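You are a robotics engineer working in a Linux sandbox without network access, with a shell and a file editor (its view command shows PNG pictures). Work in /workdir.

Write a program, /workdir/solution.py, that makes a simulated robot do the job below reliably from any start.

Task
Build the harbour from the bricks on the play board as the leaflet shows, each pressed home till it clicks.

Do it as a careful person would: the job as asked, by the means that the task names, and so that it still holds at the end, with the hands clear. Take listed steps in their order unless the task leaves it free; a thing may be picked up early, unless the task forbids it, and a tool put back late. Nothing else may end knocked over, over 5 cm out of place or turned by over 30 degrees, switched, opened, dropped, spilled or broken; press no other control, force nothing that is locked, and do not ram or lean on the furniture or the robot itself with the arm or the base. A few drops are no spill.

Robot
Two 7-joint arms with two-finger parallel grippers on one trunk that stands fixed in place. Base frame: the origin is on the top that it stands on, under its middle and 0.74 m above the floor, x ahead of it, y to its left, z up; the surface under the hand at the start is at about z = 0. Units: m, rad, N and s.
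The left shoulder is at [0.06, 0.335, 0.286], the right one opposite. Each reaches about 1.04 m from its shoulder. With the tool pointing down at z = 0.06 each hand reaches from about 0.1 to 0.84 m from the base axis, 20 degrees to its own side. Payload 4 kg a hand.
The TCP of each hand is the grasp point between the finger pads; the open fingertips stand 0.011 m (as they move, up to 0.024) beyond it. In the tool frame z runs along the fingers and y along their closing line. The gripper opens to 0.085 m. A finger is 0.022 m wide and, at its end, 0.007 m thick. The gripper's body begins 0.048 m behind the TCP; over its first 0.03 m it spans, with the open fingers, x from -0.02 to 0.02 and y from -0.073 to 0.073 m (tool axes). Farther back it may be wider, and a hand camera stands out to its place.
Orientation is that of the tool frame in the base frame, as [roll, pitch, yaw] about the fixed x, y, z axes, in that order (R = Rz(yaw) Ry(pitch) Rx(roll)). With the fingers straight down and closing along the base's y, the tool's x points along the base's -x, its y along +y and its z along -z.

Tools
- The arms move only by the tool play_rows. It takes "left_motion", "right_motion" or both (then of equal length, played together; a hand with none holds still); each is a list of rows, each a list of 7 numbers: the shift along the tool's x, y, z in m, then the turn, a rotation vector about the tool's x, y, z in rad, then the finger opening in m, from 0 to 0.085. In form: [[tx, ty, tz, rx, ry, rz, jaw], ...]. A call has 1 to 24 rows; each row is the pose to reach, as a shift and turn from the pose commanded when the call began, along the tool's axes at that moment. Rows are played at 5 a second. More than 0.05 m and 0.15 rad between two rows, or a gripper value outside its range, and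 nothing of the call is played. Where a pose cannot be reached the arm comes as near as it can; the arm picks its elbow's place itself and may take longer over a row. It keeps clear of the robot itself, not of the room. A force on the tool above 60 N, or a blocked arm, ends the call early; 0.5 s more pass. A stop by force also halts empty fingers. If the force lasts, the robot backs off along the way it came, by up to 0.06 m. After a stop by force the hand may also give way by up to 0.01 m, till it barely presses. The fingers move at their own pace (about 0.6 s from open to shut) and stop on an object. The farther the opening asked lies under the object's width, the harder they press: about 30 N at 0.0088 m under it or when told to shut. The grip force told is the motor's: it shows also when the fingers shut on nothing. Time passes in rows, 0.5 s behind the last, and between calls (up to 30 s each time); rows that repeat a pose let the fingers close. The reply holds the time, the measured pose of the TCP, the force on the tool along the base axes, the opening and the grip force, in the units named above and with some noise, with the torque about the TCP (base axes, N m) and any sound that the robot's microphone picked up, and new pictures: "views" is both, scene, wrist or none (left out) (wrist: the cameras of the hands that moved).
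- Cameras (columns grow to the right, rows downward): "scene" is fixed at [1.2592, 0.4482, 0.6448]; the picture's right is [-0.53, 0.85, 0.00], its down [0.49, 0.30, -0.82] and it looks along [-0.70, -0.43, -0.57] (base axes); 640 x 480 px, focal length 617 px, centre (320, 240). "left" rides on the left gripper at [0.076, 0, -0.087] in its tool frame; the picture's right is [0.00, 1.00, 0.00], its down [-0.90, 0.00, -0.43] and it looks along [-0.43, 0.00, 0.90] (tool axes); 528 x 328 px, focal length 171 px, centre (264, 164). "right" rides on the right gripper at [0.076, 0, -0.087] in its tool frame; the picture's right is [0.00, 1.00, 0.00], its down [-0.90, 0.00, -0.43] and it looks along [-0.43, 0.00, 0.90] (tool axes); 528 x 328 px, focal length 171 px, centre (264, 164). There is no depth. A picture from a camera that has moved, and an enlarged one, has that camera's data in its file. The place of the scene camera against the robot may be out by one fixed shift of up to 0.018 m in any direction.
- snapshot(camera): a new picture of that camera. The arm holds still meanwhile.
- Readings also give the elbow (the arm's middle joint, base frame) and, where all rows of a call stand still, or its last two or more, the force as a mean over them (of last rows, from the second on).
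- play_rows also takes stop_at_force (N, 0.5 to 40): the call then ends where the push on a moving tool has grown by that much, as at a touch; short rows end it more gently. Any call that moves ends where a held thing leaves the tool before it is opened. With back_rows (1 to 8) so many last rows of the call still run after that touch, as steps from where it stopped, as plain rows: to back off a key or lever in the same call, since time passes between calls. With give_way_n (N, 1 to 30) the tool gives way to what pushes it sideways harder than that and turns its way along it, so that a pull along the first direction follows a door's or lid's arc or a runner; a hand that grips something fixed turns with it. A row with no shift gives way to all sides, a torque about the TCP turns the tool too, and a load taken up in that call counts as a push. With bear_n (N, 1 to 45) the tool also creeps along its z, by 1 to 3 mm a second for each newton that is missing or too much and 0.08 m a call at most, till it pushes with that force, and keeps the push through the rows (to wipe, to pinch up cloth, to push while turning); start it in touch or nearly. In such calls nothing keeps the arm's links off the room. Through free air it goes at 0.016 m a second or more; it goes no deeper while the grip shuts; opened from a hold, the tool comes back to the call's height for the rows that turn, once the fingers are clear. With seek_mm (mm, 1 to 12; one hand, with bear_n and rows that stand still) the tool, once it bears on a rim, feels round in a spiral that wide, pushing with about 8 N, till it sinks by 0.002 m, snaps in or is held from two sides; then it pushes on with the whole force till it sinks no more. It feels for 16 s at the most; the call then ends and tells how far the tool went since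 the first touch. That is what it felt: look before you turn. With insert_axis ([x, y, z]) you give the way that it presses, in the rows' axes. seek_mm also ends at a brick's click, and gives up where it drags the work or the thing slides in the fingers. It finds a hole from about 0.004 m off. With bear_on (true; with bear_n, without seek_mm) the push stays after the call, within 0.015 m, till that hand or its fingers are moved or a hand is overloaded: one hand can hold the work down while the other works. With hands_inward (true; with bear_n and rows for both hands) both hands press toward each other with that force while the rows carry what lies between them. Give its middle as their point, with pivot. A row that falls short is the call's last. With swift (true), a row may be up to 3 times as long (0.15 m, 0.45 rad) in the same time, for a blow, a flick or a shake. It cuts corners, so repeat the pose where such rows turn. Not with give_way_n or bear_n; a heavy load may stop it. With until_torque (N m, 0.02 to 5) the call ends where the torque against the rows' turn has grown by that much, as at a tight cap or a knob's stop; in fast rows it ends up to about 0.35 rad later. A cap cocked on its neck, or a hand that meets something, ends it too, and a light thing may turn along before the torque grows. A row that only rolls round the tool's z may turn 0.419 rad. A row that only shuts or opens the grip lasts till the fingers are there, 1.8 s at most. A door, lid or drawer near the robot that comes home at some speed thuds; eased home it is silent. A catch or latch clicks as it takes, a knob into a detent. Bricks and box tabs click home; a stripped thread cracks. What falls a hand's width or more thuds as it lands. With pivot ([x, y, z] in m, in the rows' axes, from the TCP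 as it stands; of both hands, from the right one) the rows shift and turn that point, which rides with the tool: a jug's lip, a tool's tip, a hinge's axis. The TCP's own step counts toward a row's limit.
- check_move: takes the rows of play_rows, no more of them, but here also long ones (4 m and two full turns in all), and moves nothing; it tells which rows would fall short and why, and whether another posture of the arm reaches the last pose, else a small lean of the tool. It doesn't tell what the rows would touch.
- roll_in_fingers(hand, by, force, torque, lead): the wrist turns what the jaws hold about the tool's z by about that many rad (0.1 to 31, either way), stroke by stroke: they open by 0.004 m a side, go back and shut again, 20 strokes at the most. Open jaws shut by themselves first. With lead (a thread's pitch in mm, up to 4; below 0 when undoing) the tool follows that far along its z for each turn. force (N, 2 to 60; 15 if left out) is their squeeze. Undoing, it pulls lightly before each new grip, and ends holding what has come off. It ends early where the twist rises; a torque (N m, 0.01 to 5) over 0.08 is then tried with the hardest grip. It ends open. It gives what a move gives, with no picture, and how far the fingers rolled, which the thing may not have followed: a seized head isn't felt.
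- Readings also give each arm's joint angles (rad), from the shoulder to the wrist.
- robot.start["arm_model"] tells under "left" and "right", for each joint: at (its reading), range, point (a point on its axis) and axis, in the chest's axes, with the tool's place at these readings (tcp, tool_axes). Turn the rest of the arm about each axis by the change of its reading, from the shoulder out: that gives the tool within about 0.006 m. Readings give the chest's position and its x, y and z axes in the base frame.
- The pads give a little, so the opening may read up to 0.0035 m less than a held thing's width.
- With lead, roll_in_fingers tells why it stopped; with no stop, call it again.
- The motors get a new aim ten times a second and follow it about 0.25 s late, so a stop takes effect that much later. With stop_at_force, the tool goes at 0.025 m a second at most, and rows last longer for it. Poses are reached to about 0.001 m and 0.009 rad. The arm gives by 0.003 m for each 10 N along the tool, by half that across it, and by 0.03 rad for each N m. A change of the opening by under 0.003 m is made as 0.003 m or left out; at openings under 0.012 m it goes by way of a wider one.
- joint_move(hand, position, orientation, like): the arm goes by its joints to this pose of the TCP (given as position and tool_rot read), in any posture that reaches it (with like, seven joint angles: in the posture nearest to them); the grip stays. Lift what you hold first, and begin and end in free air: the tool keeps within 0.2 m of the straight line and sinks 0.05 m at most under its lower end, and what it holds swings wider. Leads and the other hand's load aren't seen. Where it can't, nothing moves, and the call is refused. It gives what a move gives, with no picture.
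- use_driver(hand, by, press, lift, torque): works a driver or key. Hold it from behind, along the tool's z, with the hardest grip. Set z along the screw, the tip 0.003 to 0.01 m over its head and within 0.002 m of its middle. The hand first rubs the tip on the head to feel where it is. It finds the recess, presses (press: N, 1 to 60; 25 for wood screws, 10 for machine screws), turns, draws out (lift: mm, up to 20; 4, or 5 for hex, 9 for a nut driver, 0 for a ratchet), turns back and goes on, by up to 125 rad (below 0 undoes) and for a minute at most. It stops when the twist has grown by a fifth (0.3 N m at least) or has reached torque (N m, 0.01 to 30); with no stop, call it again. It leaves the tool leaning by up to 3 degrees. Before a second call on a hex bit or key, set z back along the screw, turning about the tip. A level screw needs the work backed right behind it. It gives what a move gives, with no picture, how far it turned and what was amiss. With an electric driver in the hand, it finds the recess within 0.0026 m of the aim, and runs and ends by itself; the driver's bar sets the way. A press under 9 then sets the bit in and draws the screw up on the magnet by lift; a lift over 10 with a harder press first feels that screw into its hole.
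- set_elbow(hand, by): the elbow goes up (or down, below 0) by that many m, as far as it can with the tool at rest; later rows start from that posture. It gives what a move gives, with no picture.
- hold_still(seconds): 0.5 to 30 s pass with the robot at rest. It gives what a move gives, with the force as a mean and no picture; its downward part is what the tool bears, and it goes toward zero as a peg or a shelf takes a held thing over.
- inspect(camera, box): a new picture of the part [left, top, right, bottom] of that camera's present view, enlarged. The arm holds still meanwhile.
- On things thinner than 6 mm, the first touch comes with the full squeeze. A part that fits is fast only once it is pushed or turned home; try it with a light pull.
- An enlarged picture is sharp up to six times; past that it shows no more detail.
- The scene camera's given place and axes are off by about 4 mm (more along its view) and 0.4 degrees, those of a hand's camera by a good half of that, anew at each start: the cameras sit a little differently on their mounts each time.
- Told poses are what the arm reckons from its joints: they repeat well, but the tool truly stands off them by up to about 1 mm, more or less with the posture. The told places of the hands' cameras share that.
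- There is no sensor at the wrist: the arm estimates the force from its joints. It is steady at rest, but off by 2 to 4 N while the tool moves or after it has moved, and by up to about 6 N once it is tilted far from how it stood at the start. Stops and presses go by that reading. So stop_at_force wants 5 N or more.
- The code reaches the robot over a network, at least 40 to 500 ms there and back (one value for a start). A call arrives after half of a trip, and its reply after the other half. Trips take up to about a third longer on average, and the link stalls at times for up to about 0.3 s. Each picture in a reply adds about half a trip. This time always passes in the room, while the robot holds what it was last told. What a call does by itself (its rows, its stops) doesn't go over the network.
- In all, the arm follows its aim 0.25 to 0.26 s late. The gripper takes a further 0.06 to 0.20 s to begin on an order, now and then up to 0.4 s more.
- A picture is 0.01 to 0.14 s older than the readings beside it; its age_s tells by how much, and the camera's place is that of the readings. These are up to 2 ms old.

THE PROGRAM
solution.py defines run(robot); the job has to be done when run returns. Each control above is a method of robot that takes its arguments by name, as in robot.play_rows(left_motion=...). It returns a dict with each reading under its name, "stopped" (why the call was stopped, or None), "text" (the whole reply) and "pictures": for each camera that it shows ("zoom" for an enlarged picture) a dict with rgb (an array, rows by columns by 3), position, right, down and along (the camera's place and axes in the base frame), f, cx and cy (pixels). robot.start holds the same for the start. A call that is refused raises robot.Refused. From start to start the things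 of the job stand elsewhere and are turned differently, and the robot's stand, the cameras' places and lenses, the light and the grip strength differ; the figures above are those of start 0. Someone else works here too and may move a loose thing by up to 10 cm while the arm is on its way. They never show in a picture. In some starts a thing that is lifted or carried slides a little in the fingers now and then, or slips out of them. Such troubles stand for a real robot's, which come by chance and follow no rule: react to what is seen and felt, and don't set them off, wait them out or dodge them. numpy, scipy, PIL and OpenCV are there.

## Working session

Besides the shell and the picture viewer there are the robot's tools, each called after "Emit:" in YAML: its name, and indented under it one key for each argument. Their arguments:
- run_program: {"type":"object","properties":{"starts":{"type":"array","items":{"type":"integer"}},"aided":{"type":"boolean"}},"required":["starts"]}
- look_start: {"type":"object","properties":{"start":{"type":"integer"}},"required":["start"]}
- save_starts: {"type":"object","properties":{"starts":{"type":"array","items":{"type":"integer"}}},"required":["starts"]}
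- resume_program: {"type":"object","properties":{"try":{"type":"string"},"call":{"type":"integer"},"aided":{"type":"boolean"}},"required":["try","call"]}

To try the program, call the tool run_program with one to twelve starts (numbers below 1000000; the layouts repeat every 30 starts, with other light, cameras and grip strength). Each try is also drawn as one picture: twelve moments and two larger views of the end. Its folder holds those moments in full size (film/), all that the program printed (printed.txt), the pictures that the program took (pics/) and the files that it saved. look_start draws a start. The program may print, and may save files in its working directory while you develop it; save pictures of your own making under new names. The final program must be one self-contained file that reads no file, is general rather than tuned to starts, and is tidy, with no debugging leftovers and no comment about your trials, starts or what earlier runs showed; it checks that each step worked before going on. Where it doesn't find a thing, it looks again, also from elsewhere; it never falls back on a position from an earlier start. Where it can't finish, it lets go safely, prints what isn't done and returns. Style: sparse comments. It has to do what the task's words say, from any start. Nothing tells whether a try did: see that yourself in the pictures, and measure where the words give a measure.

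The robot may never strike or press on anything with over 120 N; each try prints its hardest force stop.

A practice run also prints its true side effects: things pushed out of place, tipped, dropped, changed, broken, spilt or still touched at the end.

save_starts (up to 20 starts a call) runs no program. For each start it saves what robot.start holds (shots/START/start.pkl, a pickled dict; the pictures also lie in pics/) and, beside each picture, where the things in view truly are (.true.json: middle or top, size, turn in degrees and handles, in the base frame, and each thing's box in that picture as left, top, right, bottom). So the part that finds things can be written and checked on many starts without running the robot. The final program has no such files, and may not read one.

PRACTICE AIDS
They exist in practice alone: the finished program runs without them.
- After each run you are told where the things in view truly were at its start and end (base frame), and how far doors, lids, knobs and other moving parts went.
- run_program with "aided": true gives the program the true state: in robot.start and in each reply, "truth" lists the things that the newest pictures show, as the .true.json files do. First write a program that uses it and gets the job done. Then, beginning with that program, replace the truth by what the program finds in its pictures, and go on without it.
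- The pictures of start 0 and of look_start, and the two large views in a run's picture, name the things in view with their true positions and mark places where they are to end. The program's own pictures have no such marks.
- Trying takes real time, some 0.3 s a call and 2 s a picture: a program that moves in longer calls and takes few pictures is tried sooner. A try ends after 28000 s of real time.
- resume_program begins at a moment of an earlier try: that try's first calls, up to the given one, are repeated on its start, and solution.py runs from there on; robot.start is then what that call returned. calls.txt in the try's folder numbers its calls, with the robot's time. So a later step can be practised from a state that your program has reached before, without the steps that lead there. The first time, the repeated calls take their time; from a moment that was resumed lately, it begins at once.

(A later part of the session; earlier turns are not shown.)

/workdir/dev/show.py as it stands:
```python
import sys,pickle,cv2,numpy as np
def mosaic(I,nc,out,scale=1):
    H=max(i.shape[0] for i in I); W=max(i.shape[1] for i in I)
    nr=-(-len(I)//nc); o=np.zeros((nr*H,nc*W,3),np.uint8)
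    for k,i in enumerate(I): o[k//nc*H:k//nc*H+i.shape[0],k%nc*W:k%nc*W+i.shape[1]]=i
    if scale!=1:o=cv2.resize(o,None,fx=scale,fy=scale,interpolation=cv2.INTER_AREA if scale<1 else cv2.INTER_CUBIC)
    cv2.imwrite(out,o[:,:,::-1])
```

Emit:
run_program:
  starts: [48,49,51,52,53,55,58,59,50,31,32,41]
  aided: true

```text
start 48: the program ran to its end; ended at 819 s after 539 calls; force stops 0; side effects: none; picture: runs/017_start48/film.png
truly, at the start (base frame, m): blue base plate middle [0.605, -0.102, 0.014], turned 176.0 degrees; grey two-by-four brick middle [0.576, 0.254, 0.021], turned 24.0 degrees; grey two-by-four brick middle [0.536, -0.357, 0.021], turned 94.0 degrees; grey two-by-four brick middle [0.517, 0.35, 0.018], turned -104.0 degrees; red two-by-four brick middle [0.468, 0.261, 0.021], turned 122.0 degrees; yellow two-by-four brick middle [0.461, -0.232, 0.021], turned -75.0 degrees; white round brick middle [0.619, 0.102, 0.021], turned 76.0 degrees; red two-by-four brick middle [0.484, -0.381, 0.021], turned 92.0 degrees; red round brick middle [0.717, -0.302, 0.021], turned -67.0 degrees; green two-by-two sloped brick middle [0.606, -0.262, 0.021], turned 81.0 degrees; green two-by-two sloped brick middle [0.536, -0.449, 0.017], turned 85.0 degrees; black two-by-two sloped brick middle [0.542, -0.27, 0.021], turned -48.0 degrees; black two-by-two sloped brick middle [0.473, 0.189, 0.021], turned -166.0 degrees; white round brick middle [0.693, -0.217, 0.021], turned 6.0 degrees; yellow two-by-two brick middle [0.591, 0.187, 0.021], turned -146.0 degrees; red two-by-two building plate middle [0.612, -0.333, 0.014], turned 94.0 degrees
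truly, at the end (base frame, m): blue base plate middle [0.603, -0.101, 0.014], turned 176.0 degrees; grey two-by-four brick middle [0.542, -0.049, 0.027], turned -4.0 degrees; grey two-by-four brick middle [0.606, -0.053, 0.027], turned 176.0 degrees; grey two-by-four brick middle [0.67, -0.057, 0.027], turned -4.0 degrees; red two-by-four brick middle [0.542, -0.049, 0.046], turned 176.0 degrees; yellow two-by-four brick middle [0.606, -0.053, 0.046], turned -4.0 degrees; white round brick middle [0.686, -0.059, 0.085], turned 86.0 degrees; red two-by-four brick middle [0.542, -0.049, 0.066], turned 176.0 degrees; red round brick middle [0.686, -0.059, 0.066], turned -4.0 degrees; green two-by-two sloped brick middle [0.622, -0.054, 0.066], turned -4.0 degrees; green two-by-two sloped brick middle [0.59, -0.052, 0.066], turned 176.0 degrees; black two-by-two sloped brick middle [0.558, -0.05, 0.085], turned -4.0 degrees; black two-by-two sloped brick middle [0.526, -0.048, 0.085], turned 176.0 degrees; white round brick middle [0.686, -0.058, 0.046], turned -4.0 degrees; yellow two-by-two brick middle [0.686, -0.059, 0.104], turned 176.0 degrees; red two-by-two building plate middle [0.686, -0.059, 0.117], turned 176.0 degrees
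[539 819] !! The harbour is built. [539 819] real 1719 cpu 53

start 49: the program ran to its end; ended at 940 s after 577 calls; force stops 0; side effects: none; picture: runs/017_start49/film.png
truly, at the start (base frame, m): blue base plate middle [0.54, -0.032, 0.014], turned 104.0 degrees; grey two-by-four brick middle [0.554, 0.126, 0.021], turned 69.0 degrees; grey two-by-four brick middle [0.577, -0.352, 0.021], turned -17.0 degrees; grey two-by-four brick middle [0.508, 0.311, 0.021], turned -89.0 degrees; red two-by-four brick middle [0.569, 0.249, 0.021], turned -54.0 degrees; yellow two-by-four brick middle [0.437, -0.297, 0.021], turned 122.0 degrees; white round brick middle [0.706, 0.184, 0.021], turned 166.0 degrees; red two-by-four brick middle [0.487, -0.419, 0.021], turned 171.0 degrees; red round brick middle [0.541, -0.286, 0.021], turned 170.0 degrees; green two-by-two sloped brick middle [0.691, -0.26, 0.021], turned 132.0 degrees; green two-by-two sloped brick middle [0.638, -0.198, 0.021], turned -85.0 degrees; black two-by-two sloped brick middle [0.535, -0.212, 0.021], turned -101.0 degrees; black two-by-two sloped brick middle [0.495, 0.158, 0.021], turned 70.0 degrees; white round brick middle [0.612, -0.273, 0.021], turned 92.0 degrees; yellow two-by-two brick middle [0.612, 0.347, 0.018], turned 24.0 degrees; red two-by-two building plate middle [0.412, -0.43, 0.014], turned -38.0 degrees
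truly, at the end (base frame, m): blue base plate middle [0.535, -0.03, 0.014], turned 103.0 degrees; grey two-by-four brick middle [0.488, -0.041, 0.027], turned 103.0 degrees; grey two-by-four brick middle [0.502, -0.103, 0.027], turned 103.0 degrees; grey two-by-four brick middle [0.473, 0.021, 0.027], turned -77.0 degrees; red two-by-four brick middle [0.502, -0.103, 0.046], turned -77.0 degrees; yellow two-by-four brick middle [0.488, -0.041, 0.046], turned -77.0 degrees; white round brick middle [0.47, 0.037, 0.085], turned 103.0 degrees; red two-by-four brick middle [0.502, -0.103, 0.066], turned -77.0 degrees; red round brick middle [0.47, 0.037, 0.066], turned -167.0 degrees; green two-by-two sloped brick middle [0.492, -0.057, 0.066], turned -77.0 degrees; green two-by-two sloped brick middle [0.484, -0.025, 0.066], turned 103.0 degrees; black two-by-two sloped brick middle [0.506, -0.119, 0.085], turned -77.0 degrees; black two-by-two sloped brick middle [0.499, -0.088, 0.085], turned 103.0 degrees; white round brick middle [0.47, 0.037, 0.046], turned 103.0 degrees; yellow two-by-two brick middle [0.47, 0.037, 0.104], turned 103.0 degrees; red two-by-two building plate middle [0.47, 0.037, 0.117], turned 13.0 degrees
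[577 940] !! The harbour is built. [577 940] real 1865 cpu 44

start 51: the program ran to its end; ended at 816 s after 502 calls; force stops 0; side effects: none; picture: runs/017_start51/film.png
truly, at the start (base frame, m): blue base plate middle [0.597, -0.029, 0.014], turned -142.0 degrees; grey two-by-four brick middle [0.706, 0.388, 0.02], turned 152.0 degrees; grey two-by-four brick middle [0.544, -0.255, 0.021], turned -177.0 degrees; grey two-by-four brick middle [0.572, 0.381, 0.021], turned -155.0 degrees; red two-by-four brick middle [0.646, 0.295, 0.021], turned 22.0 degrees; yellow two-by-four brick middle [0.504, -0.18, 0.021], turned -29.0 degrees; white round brick middle [0.609, 0.224, 0.021], turned 88.0 degrees; red two-by-four brick middle [0.434, -0.342, 0.021], turned 103.0 degrees; red round brick middle [0.7, -0.224, 0.021], turned 139.0 degrees; green two-by-two sloped brick middle [0.599, -0.402, 0.012], turned 93.0 degrees; green two-by-two sloped brick middle [0.663, -0.395, 0.017], turned 0.0 degrees; black two-by-two sloped brick middle [0.547, -0.367, 0.021], turned -138.0 degrees; black two-by-two sloped brick middle [0.548, 0.271, 0.021], turned 164.0 degrees; white round brick middle [0.596, -0.174, 0.021], turned 167.0 degrees; yellow two-by-two brick middle [0.527, 0.212, 0.021], turned -66.0 degrees; red two-by-two building plate middle [0.522, -0.311, 0.014], turned -24.0 degrees
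truly, at the end (base frame, m): blue base plate middle [0.593, -0.031, 0.014], turned -143.0 degrees; grey two-by-four brick middle [0.564, 0.007, 0.027], turned -143.0 degrees; grey two-by-four brick middle [0.513, -0.032, 0.027], turned -143.0 degrees; grey two-by-four brick middle [0.615, 0.046, 0.027], turned -143.0 degrees; red two-by-four brick middle [0.513, -0.032, 0.046], turned 37.0 degrees; yellow two-by-four brick middle [0.564, 0.007, 0.046], turned 37.0 degrees; white round brick middle [0.628, 0.056, 0.046], turned 127.0 degrees; red two-by-four brick middle [0.513, -0.032, 0.066], turned -143.0 degrees; red round brick middle [0.628, 0.056, 0.066], turned -142.0 degrees; green two-by-two sloped brick middle [0.552, -0.003, 0.066], turned -143.0 degrees; green two-by-two sloped brick middle [0.577, 0.017, 0.066], turned 37.0 degrees; black two-by-two sloped brick middle [0.501, -0.041, 0.085], turned -143.0 degrees; black two-by-two sloped brick middle [0.526, -0.022, 0.085], turned 37.0 degrees; white round brick middle [0.628, 0.056, 0.085], turned -142.0 degrees; yellow two-by-two brick middle [0.628, 0.056, 0.104], turned -143.0 degrees; red two-by-two building plate middle [0.628, 0.056, 0.117], turned 37.0 degrees
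[502 816] !! The harbour is built. [502 816] real 1678 cpu 58

start 52: the program ran to its end; ended at 794 s after 535 calls; force stops 0; side effects: none; picture: runs/017_start52/film.png
truly, at the start (base frame, m): blue base plate middle [0.63, -0.012, 0.014], turned -4.0 degrees; grey two-by-four brick middle [0.609, 0.307, 0.021], turned -91.0 degrees; grey two-by-four brick middle [0.552, -0.282, 0.021], turned -165.0 degrees; grey two-by-four brick middle [0.482, 0.228, 0.021], turned 22.0 degrees; red two-by-four brick middle [0.497, 0.4, 0.017], turned 175.0 degrees; yellow two-by-four brick middle [0.462, -0.212, 0.021], turned 32.0 degrees; white round brick middle [0.687, 0.399, 0.016], turned -72.0 degrees; red two-by-four brick middle [0.444, -0.369, 0.021], turned -57.0 degrees; red round brick middle [0.604, -0.166, 0.021], turned 15.0 degrees; green two-by-two sloped brick middle [0.646, -0.261, 0.021], turned 109.0 degrees; green two-by-two sloped brick middle [0.715, -0.167, 0.021], turned 47.0 degrees; black two-by-two sloped brick middle [0.657, -0.152, 0.021], turned 176.0 degrees; black two-by-two sloped brick middle [0.55, 0.19, 0.021], turned 156.0 degrees; white round brick middle [0.559, -0.379, 0.021], turned 126.0 degrees; yellow two-by-two brick middle [0.581, 0.398, 0.017], turned -175.0 degrees; red two-by-two building plate middle [0.547, -0.154, 0.014], turned 107.0 degrees
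truly, at the end (base frame, m): blue base plate middle [0.627, -0.01, 0.014], turned -5.0 degrees; grey two-by-four brick middle [0.559, -0.052, 0.027], turned -5.0 degrees; grey two-by-four brick middle [0.686, -0.063, 0.027], turned 175.0 degrees; grey two-by-four brick middle [0.623, -0.058, 0.027], turned -5.0 degrees; red two-by-four brick middle [0.686, -0.063, 0.066], turned 175.0 degrees; yellow two-by-four brick middle [0.623, -0.058, 0.046], turned -5.0 degrees; white round brick middle [0.543, -0.051, 0.085], turned 175.0 degrees; red two-by-four brick middle [0.686, -0.063, 0.046], turned -5.0 degrees; red round brick middle [0.543, -0.051, 0.066], turned -5.0 degrees; green two-by-two sloped brick middle [0.607, -0.056, 0.066], turned 175.0 degrees; green two-by-two sloped brick middle [0.639, -0.059, 0.066], turned -5.0 degrees; black two-by-two sloped brick middle [0.67, -0.062, 0.085], turned 175.0 degrees; black two-by-two sloped brick middle [0.702, -0.065, 0.085], turned -5.0 degrees; white round brick middle [0.543, -0.051, 0.046], turned 175.0 degrees; yellow two-by-two brick middle [0.543, -0.05, 0.104], turned -95.0 degrees; red two-by-two building plate middle [0.543, -0.05, 0.117], turned 85.0 degrees
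[535 794] !! The harbour is built. [535 794] real 1679 cpu 56

start 53: the program ran to its end; ended at 994 s after 597 calls; force stops 0; side effects: none; picture: runs/017_start53/film.png
truly, at the start (base frame, m): blue base plate middle [0.639, 0.0, 0.014], turned -158.0 degrees; grey two-by-four brick middle [0.478, 0.251, 0.021], turned 151.0 degrees; grey two-by-four brick middle [0.629, -0.37, 0.021], turned -148.0 degrees; grey two-by-four brick middle [0.705, 0.398, 0.018], turned 43.0 degrees; red two-by-four brick middle [0.549, 0.308, 0.021], turned 91.0 degrees; yellow two-by-four brick middle [0.503, -0.291, 0.021], turned 12.0 degrees; white round brick middle [0.688, 0.178, 0.021], turned -115.0 degrees; red two-by-four brick middle [0.48, -0.356, 0.021], turned -18.0 degrees; red round brick middle [0.694, -0.276, 0.021], turned 164.0 degrees; green two-by-two sloped brick middle [0.703, -0.225, 0.021], turned -167.0 degrees; green two-by-two sloped brick middle [0.652, -0.161, 0.021], turned -37.0 degrees; black two-by-two sloped brick middle [0.577, -0.166, 0.021], turned -159.0 degrees; black two-by-two sloped brick middle [0.615, 0.338, 0.021], turned 119.0 degrees; white round brick middle [0.626, -0.229, 0.021], turned 176.0 degrees; yellow two-by-two brick middle [0.546, 0.228, 0.021], turned -86.0 degrees; red two-by-two building plate middle [0.612, -0.283, 0.014], turned 94.0 degrees
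truly, at the end (base frame, m): blue base plate middle [0.58, 0.0, 0.014], turned -157.0 degrees; grey two-by-four brick middle [0.658, -0.019, 0.027], turned -157.0 degrees; grey two-by-four brick middle [0.54, -0.069, 0.027], turned -157.0 degrees; grey two-by-four brick middle [0.599, -0.044, 0.027], turned 23.0 degrees; red two-by-four brick middle [0.658, -0.019, 0.066], turned 23.0 degrees; yellow two-by-four brick middle [0.599, -0.044, 0.046], turned 22.0 degrees; white round brick middle [0.525, -0.075, 0.046], turned -157.0 degrees; red two-by-four brick middle [0.658, -0.019, 0.046], turned 23.0 degrees; red round brick middle [0.525, -0.075, 0.066], turned 113.0 degrees; green two-by-two sloped brick middle [0.584, -0.05, 0.066], turned -157.0 degrees; green two-by-two sloped brick middle [0.614, -0.038, 0.066], turned 22.0 degrees; black two-by-two sloped brick middle [0.643, -0.025, 0.085], turned -157.0 degrees; black two-by-two sloped brick middle [0.673, -0.013, 0.085], turned 23.0 degrees; white round brick middle [0.525, -0.075, 0.085], turned -157.0 degrees; yellow two-by-two brick middle [0.525, -0.075, 0.104], turned -157.0 degrees; red two-by-two building plate middle [0.525, -0.075, 0.117], turned 113.0 degrees
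[597 994] !! The harbour is built. [597 994] real 2084 cpu 226

start 55: the program ran to its end; ended at 1308 s after 781 calls; force stops 1, the hardest at 60 N; side effects: none; picture: runs/017_start55/film.png
truly, at the start (base frame, m): blue base plate middle [0.622, 0.003, 0.014], turned -113.0 degrees; grey two-by-four brick middle [0.706, 0.403, 0.012], turned 174.0 degrees; grey two-by-four brick middle [0.543, -0.272, 0.021], turned 89.0 degrees; grey two-by-four brick middle [0.592, 0.305, 0.021], turned -147.0 degrees; red two-by-four brick middle [0.497, 0.399, 0.017], turned 9.0 degrees; yellow two-by-four brick middle [0.442, -0.151, 0.021], turned -64.0 degrees; white round brick middle [0.589, 0.209, 0.021], turned 103.0 degrees; red two-by-four brick middle [0.484, -0.331, 0.021], turned 92.0 degrees; red round brick middle [0.6, -0.371, 0.021], turned -37.0 degrees; green two-by-two sloped brick middle [0.422, -0.387, 0.021], turned -73.0 degrees; green two-by-two sloped brick middle [0.611, -0.301, 0.021], turned 24.0 degrees; black two-by-two sloped brick middle [0.707, -0.169, 0.021], turned 178.0 degrees; black two-by-two sloped brick middle [0.609, 0.395, 0.018], turned -28.0 degrees; white round brick middle [0.66, -0.235, 0.021], turned -107.0 degrees; yellow two-by-two brick middle [0.484, 0.218, 0.021], turned -155.0 degrees; red two-by-two building plate middle [0.511, -0.172, 0.014], turned -46.0 degrees
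truly, at the end (base frame, m): blue base plate middle [0.612, 0.022, 0.014], turned -116.0 degrees; grey two-by-four brick middle [0.597, 0.101, 0.027], turned 64.0 degrees; grey two-by-four brick middle [0.569, 0.044, 0.027], turned 64.0 degrees; grey two-by-four brick middle [0.541, -0.014, 0.027], turned 64.0 degrees; red two-by-four brick middle [0.541, -0.014, 0.066], turned -116.0 degrees; yellow two-by-four brick middle [0.569, 0.044, 0.046], turned 64.0 degrees; white round brick middle [0.604, 0.115, 0.046], turned 64.0 degrees; red two-by-four brick middle [0.541, -0.014, 0.046], turned 64.0 degrees; red round brick middle [0.604, 0.115, 0.066], turned -26.0 degrees; green two-by-two sloped brick middle [0.562, 0.029, 0.066], turned -116.0 degrees; green two-by-two sloped brick middle [0.576, 0.058, 0.066], turned 64.0 degrees; black two-by-two sloped brick middle [0.534, -0.028, 0.085], turned -116.0 degrees; black two-by-two sloped brick middle [0.548, 0.001, 0.085], turned 64.0 degrees; white round brick middle [0.604, 0.115, 0.085], turned -116.0 degrees; yellow two-by-two brick middle [0.604, 0.115, 0.104], turned 154.0 degrees; red two-by-two building plate middle [0.604, 0.115, 0.117], turned 154.0 degrees
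[781 1308] !! The harbour is built. [781 1308] real 2512 cpu 234

start 58: the program ran to its end; ended at 750 s after 532 calls; force stops 0; side effects: none; picture: runs/017_start58/film.png
truly, at the start (base frame, m): blue base plate middle [0.568, -0.019, 0.014], turned -86.0 degrees; grey two-by-four brick middle [0.515, 0.364, 0.012], turned -172.0 degrees; grey two-by-four brick middle [0.603, -0.199, 0.021], turned 145.0 degrees; grey two-by-four brick middle [0.59, 0.239, 0.021], turned -1.0 degrees; red two-by-four brick middle [0.496, 0.297, 0.021], turned 18.0 degrees; yellow two-by-four brick middle [0.399, -0.25, 0.021], turned -151.0 degrees; white round brick middle [0.532, 0.159, 0.021], turned -15.0 degrees; red two-by-four brick middle [0.4, -0.171, 0.021], turned -143.0 degrees; red round brick middle [0.489, -0.338, 0.021], turned -77.0 degrees; green two-by-two sloped brick middle [0.658, -0.277, 0.021], turned 27.0 degrees; green two-by-two sloped brick middle [0.482, -0.449, 0.017], turned -141.0 degrees; black two-by-two sloped brick middle [0.513, -0.192, 0.021], turned 71.0 degrees; black two-by-two sloped brick middle [0.616, 0.344, 0.018], turned -157.0 degrees; white round brick middle [0.592, -0.267, 0.021], turned -26.0 degrees; yellow two-by-two brick middle [0.42, 0.311, 0.021], turned 27.0 degrees; red two-by-two building plate middle [0.674, -0.218, 0.013], turned -101.0 degrees
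truly, at the end (base frame, m): blue base plate middle [0.563, -0.013, 0.014], turned -87.0 degrees; grey two-by-four brick middle [0.512, 0.048, 0.027], turned 93.0 degrees; grey two-by-four brick middle [0.515, -0.016, 0.027], turned -87.0 degrees; grey two-by-four brick middle [0.518, -0.079, 0.027], turned -87.0 degrees; red two-by-four brick middle [0.518, -0.079, 0.046], turned -87.0 degrees; yellow two-by-four brick middle [0.515, -0.016, 0.046], turned 93.0 degrees; white round brick middle [0.512, 0.064, 0.085], turned 3.0 degrees; red two-by-four brick middle [0.518, -0.079, 0.066], turned -87.0 degrees; red round brick middle [0.511, 0.064, 0.066], turned -87.0 degrees; green two-by-two sloped brick middle [0.514, 0.0, 0.066], turned 93.0 degrees; green two-by-two sloped brick middle [0.516, -0.032, 0.066], turned -87.0 degrees; black two-by-two sloped brick middle [0.519, -0.095, 0.085], turned -87.0 degrees; black two-by-two sloped brick middle [0.517, -0.063, 0.085], turned 93.0 degrees; white round brick middle [0.511, 0.064, 0.046], turned 3.0 degrees; yellow two-by-two brick middle [0.512, 0.064, 0.104], turned 93.0 degrees; red two-by-two building plate middle [0.512, 0.064, 0.117], turned -87.0 degrees
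[532 750] !! The harbour is built. [532 750] real 1608 cpu 39

start 59: the program ran to its end; ended at 688 s after 502 calls; force stops 0; side effects: none; picture: runs/017_start59/film.png
truly, at the start (base frame, m): blue base plate middle [0.461, -0.086, 0.014], turned 165.0 degrees; grey two-by-four brick middle [0.611, 0.333, 0.021], turned 176.0 degrees; grey two-by-four brick middle [0.486, -0.317, 0.021], turned 88.0 degrees; grey two-by-four brick middle [0.623, 0.262, 0.021], turned 89.0 degrees; red two-by-four brick middle [0.558, 0.227, 0.021], turned -173.0 degrees; yellow two-by-four brick middle [0.417, -0.3, 0.021], turned -19.0 degrees; white round brick middle [0.418, 0.214, 0.021], turned 41.0 degrees; red two-by-four brick middle [0.4, -0.37, 0.021], turned -150.0 degrees; red round brick middle [0.606, -0.392, 0.021], turned 78.0 degrees; green two-by-two sloped brick middle [0.439, -0.446, 0.016], turned -178.0 degrees; green two-by-two sloped brick middle [0.487, -0.427, 0.021], turned -143.0 degrees; black two-by-two sloped brick middle [0.639, -0.311, 0.021], turned -171.0 degrees; black two-by-two sloped brick middle [0.56, 0.143, 0.021], turned 61.0 degrees; white round brick middle [0.646, -0.246, 0.021], turned -169.0 degrees; yellow two-by-two brick middle [0.412, 0.301, 0.021], turned 102.0 degrees; red two-by-two building plate middle [0.568, -0.21, 0.014], turned -27.0 degrees
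truly, at the end (base frame, m): blue base plate middle [0.459, -0.081, 0.014], turned 165.0 degrees; grey two-by-four brick middle [0.447, -0.128, 0.027], turned 165.0 degrees; grey two-by-four brick middle [0.385, -0.111, 0.027], turned -15.0 degrees; grey two-by-four brick middle [0.508, -0.145, 0.027], turned 165.0 degrees; red two-by-four brick middle [0.508, -0.145, 0.046], turned 165.0 degrees; yellow two-by-four brick middle [0.447, -0.127, 0.046], turned -15.0 degrees; white round brick middle [0.37, -0.106, 0.085], turned 75.0 degrees; red two-by-four brick middle [0.508, -0.145, 0.066], turned 165.0 degrees; red round brick middle [0.37, -0.106, 0.066], turned 165.0 degrees; green two-by-two sloped brick middle [0.431, -0.123, 0.066], turned 165.0 degrees; green two-by-two sloped brick middle [0.462, -0.132, 0.066], turned -15.0 degrees; black two-by-two sloped brick middle [0.493, -0.14, 0.085], turned 165.0 degrees; black two-by-two sloped brick middle [0.524, -0.149, 0.085], turned -15.0 degrees; white round brick middle [0.37, -0.106, 0.046], turned -105.0 degrees; yellow two-by-two brick middle [0.37, -0.106, 0.104], turned 74.0 degrees; red two-by-two building plate middle [0.37, -0.106, 0.117], turned 75.0 degrees
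[502 688] !! The harbour is built. [502 688] real 1523 cpu 34

start 50: the program ran to its end; ended at 648 s after 544 calls; force stops 0; side effects: none; picture: runs/017_start50/film.png
truly, at the start (base frame, m): blue base plate middle [0.396, 0.383, 0.014], turned -164.0 degrees; grey two-by-four brick middle [0.167, 0.622, 0.021], turned 53.0 degrees; grey two-by-four brick middle [0.672, 0.344, 0.021], turned 36.0 degrees; grey two-by-four brick middle [0.148, 0.701, 0.019], turned 21.0 degrees; red two-by-four brick middle [0.104, 0.595, 0.021], turned 130.0 degrees; yellow two-by-four brick middle [0.455, 0.17, 0.021], turned 12.0 degrees; white round brick middle [0.31, 0.528, 0.021], turned -157.0 degrees; red two-by-four brick middle [0.536, 0.132, 0.021], turned -26.0 degrees; red round brick middle [0.633, 0.097, 0.021], turned 16.0 degrees; green two-by-two sloped brick middle [0.744, 0.181, 0.017], turned 43.0 degrees; green two-by-two sloped brick middle [0.55, 0.31, 0.021], turned 148.0 degrees; black two-by-two sloped brick middle [0.605, 0.386, 0.021], turned -45.0 degrees; black two-by-two sloped brick middle [0.163, 0.518, 0.021], turned 102.0 degrees; white round brick middle [0.585, 0.017, 0.012], turned 135.0 degrees; yellow two-by-two brick middle [0.221, 0.482, 0.021], turned 143.0 degrees; red two-by-two building plate middle [0.693, 0.28, 0.014], turned -169.0 degrees
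truly, at the end (base frame, m): blue base plate middle [0.393, 0.385, 0.014], turned -165.0 degrees; grey two-by-four brick middle [0.318, 0.414, 0.027], turned 15.0 degrees; grey two-by-four brick middle [0.38, 0.431, 0.027], turned 15.0 degrees; grey two-by-four brick middle [0.442, 0.448, 0.027], turned 15.0 degrees; red two-by-four brick middle [0.318, 0.414, 0.066], turned 15.0 degrees; yellow two-by-four brick middle [0.38, 0.431, 0.046], turned 15.0 degrees; white round brick middle [0.457, 0.452, 0.085], turned -165.0 degrees; red two-by-four brick middle [0.318, 0.414, 0.046], turned 15.0 degrees; red round brick middle [0.457, 0.452, 0.066], turned 15.0 degrees; green two-by-two sloped brick middle [0.396, 0.435, 0.066], turned 15.0 degrees; green two-by-two sloped brick middle [0.365, 0.426, 0.066], turned -165.0 degrees; black two-by-two sloped brick middle [0.303, 0.409, 0.085], turned -165.0 degrees; black two-by-two sloped brick middle [0.334, 0.418, 0.085], turned 15.0 degrees; white round brick middle [0.457, 0.452, 0.046], turned -165.0 degrees; yellow two-by-two brick middle [0.457, 0.452, 0.104], turned 105.0 degrees; red two-by-two building plate middle [0.457, 0.452, 0.117], turned -165.0 degrees
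[544 648] !! The harbour is built. [544 648] real 1423 cpu 52

start 31: the program ran to its end; ended at 677 s after 510 calls; force stops 0; side effects: none; picture: runs/017_start31/film.png
truly, at the start (base frame, m): blue base plate middle [0.544, -0.069, 0.014], turned -178.0 degrees; grey two-by-four brick middle [0.467, 0.25, 0.021], turned -45.0 degrees; grey two-by-four brick middle [0.542, -0.32, 0.021], turned 90.0 degrees; grey two-by-four brick middle [0.614, 0.31, 0.021], turned 9.0 degrees; red two-by-four brick middle [0.694, 0.12, 0.021], turned 48.0 degrees; yellow two-by-four brick middle [0.441, -0.216, 0.021], turned -41.0 degrees; white round brick middle [0.613, 0.18, 0.021], turned -98.0 degrees; red two-by-four brick middle [0.452, -0.352, 0.021], turned -147.0 degrees; red round brick middle [0.594, -0.441, 0.016], turned 1.0 degrees; green two-by-two sloped brick middle [0.702, -0.257, 0.021], turned -114.0 degrees; green two-by-two sloped brick middle [0.41, -0.427, 0.021], turned 30.0 degrees; black two-by-two sloped brick middle [0.533, -0.25, 0.021], turned -58.0 degrees; black two-by-two sloped brick middle [0.47, 0.184, 0.021], turned 95.0 degrees; white round brick middle [0.62, -0.196, 0.021], turned 117.0 degrees; yellow two-by-two brick middle [0.532, 0.321, 0.021], turned -1.0 degrees; red two-by-two building plate middle [0.634, -0.261, 0.014], turned -22.0 degrees
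truly, at the end (base frame, m): blue base plate middle [0.538, -0.066, 0.014], turned -179.0 degrees; grey two-by-four brick middle [0.537, -0.018, 0.027], turned 1.0 degrees; grey two-by-four brick middle [0.601, -0.016, 0.027], turned 1.0 degrees; grey two-by-four brick middle [0.473, -0.019, 0.027], turned 1.0 degrees; red two-by-four brick middle [0.473, -0.019, 0.066], turned 1.0 degrees; yellow two-by-four brick middle [0.537, -0.018, 0.046], turned 1.0 degrees; white round brick middle [0.617, -0.016, 0.046], turned -89.0 degrees; red two-by-four brick middle [0.473, -0.019, 0.046], turned -179.0 degrees; red round brick middle [0.617, -0.016, 0.066], turned 91.0 degrees; green two-by-two sloped brick middle [0.521, -0.018, 0.066], turned -179.0 degrees; green two-by-two sloped brick middle [0.553, -0.017, 0.066], turned 1.0 degrees; black two-by-two sloped brick middle [0.489, -0.019, 0.085], turned 1.0 degrees; black two-by-two sloped brick middle [0.457, -0.02, 0.085], turned -179.0 degrees; white round brick middle [0.617, -0.016, 0.085], turned 91.0 degrees; yellow two-by-two brick middle [0.617, -0.016, 0.104], turned 91.0 degrees; red two-by-two building plate middle [0.617, -0.016, 0.117], turned 1.0 degrees
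[510 677] !! The harbour is built. [510 677] real 1441 cpu 70

start 32: the program ran to its end; ended at 990 s after 560 calls; force stops 0; side effects: none; picture: runs/017_start32/film.png
truly, at the start (base frame, m): blue base plate middle [0.536, 0.048, 0.014], turned 170.0 degrees; grey two-by-four brick middle [0.477, 0.36, 0.021], turned -80.0 degrees; grey two-by-four brick middle [0.543, -0.272, 0.021], turned 89.0 degrees; grey two-by-four brick middle [0.473, 0.273, 0.021], turned 159.0 degrees; red two-by-four brick middle [0.588, 0.398, 0.018], turned 109.0 degrees; yellow two-by-four brick middle [0.482, -0.141, 0.021], turned -152.0 degrees; white round brick middle [0.53, 0.207, 0.021], turned 56.0 degrees; red two-by-four brick middle [0.431, -0.331, 0.021], turned 169.0 degrees; red round brick middle [0.711, -0.282, 0.021], turned 76.0 degrees; green two-by-two sloped brick middle [0.672, -0.219, 0.021], turned -94.0 degrees; green two-by-two sloped brick middle [0.579, -0.146, 0.021], turned 95.0 degrees; black two-by-two sloped brick middle [0.702, -0.164, 0.021], turned -19.0 degrees; black two-by-two sloped brick middle [0.704, 0.368, 0.021], turned -175.0 degrees; white round brick middle [0.54, -0.378, 0.021], turned 48.0 degrees; yellow two-by-two brick middle [0.714, 0.315, 0.021], turned 53.0 degrees; red two-by-two building plate middle [0.529, -0.206, 0.014], turned -163.0 degrees
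truly, at the end (base frame, m): blue base plate middle [0.533, 0.048, 0.014], turned 169.0 degrees; grey two-by-four brick middle [0.461, 0.013, 0.027], turned -11.0 degrees; grey two-by-four brick middle [0.587, -0.011, 0.027], turned -11.0 degrees; grey two-by-four brick middle [0.524, 0.001, 0.027], turned 169.0 degrees; red two-by-four brick middle [0.587, -0.011, 0.066], turned 169.0 degrees; yellow two-by-four brick middle [0.524, 0.001, 0.046], turned 169.0 degrees; white round brick middle [0.446, 0.016, 0.085], turned -11.0 degrees; red two-by-four brick middle [0.587, -0.011, 0.046], turned 169.0 degrees; red round brick middle [0.446, 0.016, 0.066], turned 79.0 degrees; green two-by-two sloped brick middle [0.508, 0.004, 0.066], turned 169.0 degrees; green two-by-two sloped brick middle [0.54, -0.002, 0.066], turned -11.0 degrees; black two-by-two sloped brick middle [0.603, -0.014, 0.085], turned -11.0 degrees; black two-by-two sloped brick middle [0.571, -0.008, 0.085], turned 169.0 degrees; white round brick middle [0.446, 0.016, 0.046], turned 79.0 degrees; yellow two-by-two brick middle [0.446, 0.017, 0.104], turned 79.0 degrees; red two-by-two building plate middle [0.446, 0.017, 0.117], turned -101.0 degrees
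[560 989] !! The harbour is built. [560 989] real 1939 cpu 122

start 41: the program ran to its end; ended at 804 s after 591 calls; force stops 0; side effects: none; picture: runs/017_start41/film.png
truly, at the start (base frame, m): blue base plate middle [0.604, -0.044, 0.014], turned -145.0 degrees; grey two-by-four brick middle [0.489, 0.333, 0.021], turned -137.0 degrees; grey two-by-four brick middle [0.543, -0.272, 0.021], turned 89.0 degrees; grey two-by-four brick middle [0.635, 0.331, 0.021], turned -79.0 degrees; red two-by-four brick middle [0.708, 0.399, 0.018], turned 22.0 degrees; yellow two-by-four brick middle [0.481, -0.24, 0.021], turned -87.0 degrees; white round brick middle [0.539, 0.164, 0.021], turned -107.0 degrees; red two-by-four brick middle [0.439, -0.124, 0.021], turned 14.0 degrees; red round brick middle [0.721, -0.208, 0.017], turned -133.0 degrees; green two-by-two sloped brick middle [0.676, -0.347, 0.021], turned 33.0 degrees; green two-by-two sloped brick middle [0.518, -0.398, 0.017], turned 10.0 degrees; black two-by-two sloped brick middle [0.547, -0.188, 0.021], turned 93.0 degrees; black two-by-two sloped brick middle [0.691, 0.294, 0.021], turned -2.0 degrees; white round brick middle [0.65, -0.234, 0.021], turned 168.0 degrees; yellow two-by-two brick middle [0.562, 0.391, 0.019], turned -48.0 degrees; red two-by-two building plate middle [0.422, -0.377, 0.014], turned -150.0 degrees
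truly, at the end (base frame, m): blue base plate middle [0.596, -0.041, 0.014], turned -146.0 degrees; grey two-by-four brick middle [0.516, -0.037, 0.027], turned -146.0 degrees; grey two-by-four brick middle [0.622, 0.035, 0.027], turned 34.0 degrees; grey two-by-four brick middle [0.569, -0.001, 0.027], turned 34.0 degrees; red two-by-four brick middle [0.516, -0.037, 0.066], turned 34.0 degrees; yellow two-by-four brick middle [0.569, -0.001, 0.046], turned -146.0 degrees; white round brick middle [0.635, 0.044, 0.046], turned -146.0 degrees; red two-by-four brick middle [0.516, -0.037, 0.046], turned 34.0 degrees; red round brick middle [0.635, 0.044, 0.066], turned -146.0 degrees; green two-by-two sloped brick middle [0.556, -0.01, 0.066], turned -146.0 degrees; green two-by-two sloped brick middle [0.582, 0.008, 0.066], turned 34.0 degrees; black two-by-two sloped brick middle [0.503, -0.046, 0.085], turned -146.0 degrees; black two-by-two sloped brick middle [0.529, -0.028, 0.085], turned 34.0 degrees; white round brick middle [0.635, 0.044, 0.085], turned -146.0 degrees; yellow two-by-two brick middle [0.635, 0.044, 0.104], turned -56.0 degrees; red two-by-two building plate middle [0.635, 0.044, 0.117], turned -56.0 degrees
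[591 804] !! The harbour is built. [591 804] real 1686 cpu 56
```

```bash
cd /workdir; for r in runs/017_*; do echo "== $r"; grep -E "!!|stopped|SOUND|REFUSED|short|site|drag" $r/log.txt | cut -c1-170; done
```

```text
== runs/017_start31
[39 59] site [0. 0. 0.] 28.3
[362 475] short left [ 2.8 -1.1  4.3] 5 [ 0.5 -0.2  0.4  1.8  0.1  1.5 -0.1] [0.4 1.5 0. ]
[510 677] !! The harbour is built.
== runs/017_start32
[40 89] site [0. 0. 0.] 27.5
[524 923] stopped right stopped in row 4 (right hand): the held thing left the tool; the commanded pose is now the measured one [ 1.3  0.8 -1.7]
[524 923] !! the right hand was stopped on its way; trying again
[560 989] !! The harbour is built.
== runs/017_start41
[37 51] site [0. 0. 0.] 32.4
[371 510] stopped right stopped in row 9 (right hand): the held thing left the tool; the commanded pose is now the measured one [-1.1  0.8  1.4]
[371 510] !! the right hand was stopped on its way; trying again
[413 563] stopped left stopped in row 5 (left hand): the force on the tool changed by as much as was asked; the commanded pose now lies on the row's line, as far along as
[591 804] !! The harbour is built.
== runs/017_start48
[36 60] site [0. 0. 0.] 45.2
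[273 426] stopped right stopped in row 5 (right hand): the held thing left the tool; the commanded pose is now the measured one [ 0.4 -0.8  0.5]
[273 426] !! the right hand was stopped on its way; trying again
[539 819] !! The harbour is built.
== runs/017_start49
[37 57] site [0. 0. 0.] 27.7
[347 558] stopped left stopped in row 1 (left hand): the force on the tool changed by as much as was asked; the commanded pose now lies on the row's line, as far along as
[347 558] !! the yellow 2x2 was not put down; trying again
[348 559] stopped left stopped in row 1 (left hand): the held thing left the tool; the commanded pose is now the measured one [-1.7 -1.6  1.1]
[541 884] short right [ 1.9 -0.8  3.5] 4 [-0.2  1.1  0.   0.8 -0.2  1.3  0.6] [0.7 1.3 0.6]
[542 886] short right [-2.4  0.  -4.3] 5 [-0.2  1.1  0.   0.8 -0.2  1.3  0.6] [0.7 1.3 0.6]
[577 940] !! The harbour is built.
== runs/017_start50
[35 51] site [0. 0. 0.] 78.1
[544 648] !! The harbour is built.
== runs/017_start51
[36 63] site [0. 0. 0.] 30.7
[297 484] SOUND heard: pop
[502 816] !! The harbour is built.
== runs/017_start52
[39 65] site [0. 0. 0.] 44.7
[430 642] short right [ 0.1  3.5 -2.9] 5 [-0.1  1.  -0.   0.9  0.   1.3  0.2] [0.7 1.3 0.2]
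[535 794] !! The harbour is built.
== runs/017_start53
[45 100] site [-0.045 -0.     0.   ] 55.8
[50 137] drag [0.624 0.    0.03 ] [-0.3 -0.7  4.4]
[56 142] site [0. 0. 0.] 32.8
[141 324] short right [-2.6  0.3 -3.4] 4 [ 0.3  0.9 -0.7  1.1  0.5  1.4  1.1] [0.6 1.3 1.4]
[597 994] !! The harbour is built.
== runs/017_start55
[38 69] site [0. 0. 0.] 34.4
[416 620] !! the fingers did not close on the red plate; trying again
[430 644] stopped left stopped in row 1 (left hand): the force on the tool passed its limit at 60 N (the readings are from after the stop); the commanded pose is now the 
[430 644] !! the fingers did not close on the red plate; trying again
[557 956] stopped left stopped in row 8 (left hand): the held thing left the tool; the commanded pose is now the measured one [-1.4  0.2  0.1]
[557 956] !! the left hand was stopped on its way; trying again
[565 962] site [0. 0. 0.] 13.2
[705 1198] stopped left stopped in row 8 (left hand): the held thing left the tool; the commanded pose is now the measured one [-0.1  0.2 -1.5]
[705 1198] !! the left hand was stopped on its way; trying again
[781 1308] !! The harbour is built.
== runs/017_start58
[36 55] site [0. 0. 0.] 27.7
[532 750] !! The harbour is built.
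== runs/017_start59
[36 48] site [0. 0. 0.] 27.7
[502 688] !! The harbour is built.
```

```bash
cd /workdir; awk '{n=substr($1,2)+0; if(n>=400 && n<=470) print}' runs/017_start55/log.txt | grep -v "poised\|press " | cut -c1-200; echo; awk '{n=substr($1,2)+0; if(n>=330 && n<=375) print}' runs/017_start49/log.txt | grep -v "poised\|press " | cut -c1-200; cat dev/q.py dev/pm.py
```

```text
[401 600] held 0.89 [-0.091 -0.11  -0.24 ] [-0.201 -0.3    0.244]
[401 600] plate 0.8 2.39 [-0.6  2.1 -2.3]
[403 603] held 0.87 [0.054 0.011 0.097] [-0.007 -0.191 -0.04 ]
[403 603] plate 0.79 2.1 [ 0.66  -0.87   0.782]
[410 611] plate 0.81 2.36 [ 0.019 -0.068  0.114]
[410 611] seated 0.89 [-0.068 -0.177 -0.211] [0.738 0.108 0.089]
[410 611] === built 14 yellow 2x2 14
[410 611] plan left red plate [ 0.513 -0.172  0.012] cost 1.2 lean 0 hold 0 [ 0.   0.  25.2]
[414 616] close red plate 0.91 1.0 [ 0.314 -0.464  0.   ] t0
[415 619] at grasp [ 0.519 -0.65  -0.436] [-0.7  0.5  0.3]
[416 620] gripped 25.1 31.5 [-0.8  1.3  4.2]
[416 620] !! the fingers did not close on the red plate; trying again
[423 631] found ['red plate [ 0.512 -0.174  0.012] t0 s0.83']
[423 631] plan left red plate [ 0.512 -0.174  0.012] cost 1.3 lean 0 hold 0 [ 0.   0.  25.2]
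[428 640] close red plate 0.86 1.0 [-0.79  0.1   0.  ] t0
[429 643] at grasp [ 0.511 -0.329 -0.536] [-0.7  1.4  1.7]
[430 644] stopped left stopped in row 1 (left hand): the force on the tool passed its limit at 60 N (the readings are from after the stop); the commanded pose is now the measured one [-0.3  1.   3.1]
[430 644] gripped 25.1 31.5 [-0.3  1.   3.1]
[430 644] !! the fingers did not close on the red plate; trying again
[437 655] found ['red plate [ 0.512 -0.174  0.012] t0 s0.82']
[451 674] review 0.76 [-0.225  0.352  0.459] [ 0.226 -0.349  0.261]
[451 674] covered 0
[469 703] review 0.75 [ 0.44  -0.42   0.142] [-0.44   0.421  0.118]
[469 703] covered 0

[335 539] plate 0.83 1.26 [-0.117 -0.289  0.114]
[335 539] seated 0.89 [-0.24  -0.048  0.742] [ 0.111 -0.027 -0.021]
[335 539] === built 13 white round 13
[335 539] plan left yellow 2x2 [0.612 0.346 0.015] cost 13.3 lean 21 hold 36 [  0.  -12.7  27.1]
[339 544] close yellow 2x2 0.9 1.0 [-0.539  0.206 -0.565] t18
[340 548] at grasp [ 0.345 -0.131  0.69 ] [-0.8 -0.9  2.8]
[341 550] gripped 31.7 31.5 [-0.7 -1.1  3.1]
[343 551] held 0.86 [-0.04   0.833  0.106] [ 0.51   0.265 -0.027]
[347 558] stopped left stopped in row 1 (left hand): the force on the tool changed by as much as was asked; the commanded pose now lies on the row's line, as far along as the tool got [-1.1 -1.1  1.5]
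[347 558] !! the yellow 2x2 was not put down; trying again
[348 559] stopped left stopped in row 1 (left hand): the held thing left the tool; the commanded pose is now the measured one [-1.7 -1.6  1.1]
[353 564] found ['yellow 2x2 [0.57  0.197 0.019] t0 s0.85']
[354 564] plan left yellow 2x2 [0.57  0.197 0.019] cost 1.2 lean 0 hold 0 [ 0.   0.  29.1]
[358 570] close yellow 2x2 0.88 1.0 [ 0.092 -0.293  0.   ] t0
[359 574] at grasp [ 0.587  0.291 -0.236] [ 0.4 -0.6  0.7]
[360 575] gripped 31.7 31.5 [ 0.5 -0.7  1.1]
[362 577] held 0.89 [ 0.382 -0.016  0.872] [-0.224 -0.119 -0.018]
[365 580] held 0.9 [ 0.048 -0.05   0.062] [-0.005 -0.42  -0.09 ]
[365 580] plate 0.8 1.49 [ 0.192 -0.275  0.545]
[367 584] held 0.9 [ 0.153 -0.012 -0.427] [0.027 0.371 0.169]
[367 584] plate 0.81 1.32 [ 0.2  0.7 -1. ]
[375 594] plate 0.82 1.56 [ 0.008 -0.215  0.469]
[375 594] seated 0.93 [-0.018  0.055  0.223] [ 0.272 -0.109 -0.203]
[375 594] === built 14 yellow 2x2 14
[375 594] plan right red plate [ 0.414 -0.429  0.012] cost 1.6 lean 0 hold 0 [ 0.   0.  25.2]
import sys; sys.path.insert(0,'/workdir/dev')
from rec import *
import numpy as np
np.set_printoptions(precision=4,suppress=True,linewidth=200)
st,C,M=load(sys.argv[1]); a,b=int(sys.argv[2]),int(sys.argv[3])
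for i in range(a,b+1):
    n,k,r=C[i-1]
    h='left' if 'left_motion' in k or k.get('camera')=='left' else 'right'
    rows=k.get(h+'_motion')
    print(i,n,h,(len(rows),np.round(rows[-1],4).tolist()) if rows else '', np.array(r.get(h+'_position',0)), r.get(h+'_contact_force'), r.get(h+'_opening'), [l for l in r.get('text','').splitlines() if 'heard' in l], (r.get('stopped') or '')[:60])
    if len(sys.argv)>4 and r.get('truth'):
        for t in r['truth']:
            if any(w in t['name'] for w in sys.argv[4:]): print('      ',t['name'],t.get('centre'),t.get('tilt'),t.get('yaw'))
import sys; sys.path.insert(0,'/workdir/dev')
from rec import *
from show import mosaic
I=[]; L={}
for n in sys.argv[1:]:
    if not n.isdigit(): run=n; M=load(run)[2]; continue
    for (i,c),f in M.items():
        if i==int(n): im=cv2.resize(rgb(f),(528,328)); cv2.putText(im,f'{run} {n}',(3,14),0,.5,(255,0,255),1); I.append(im)
mosaic(I,min(3,len(I)),'/workdir/v/a.png')
```

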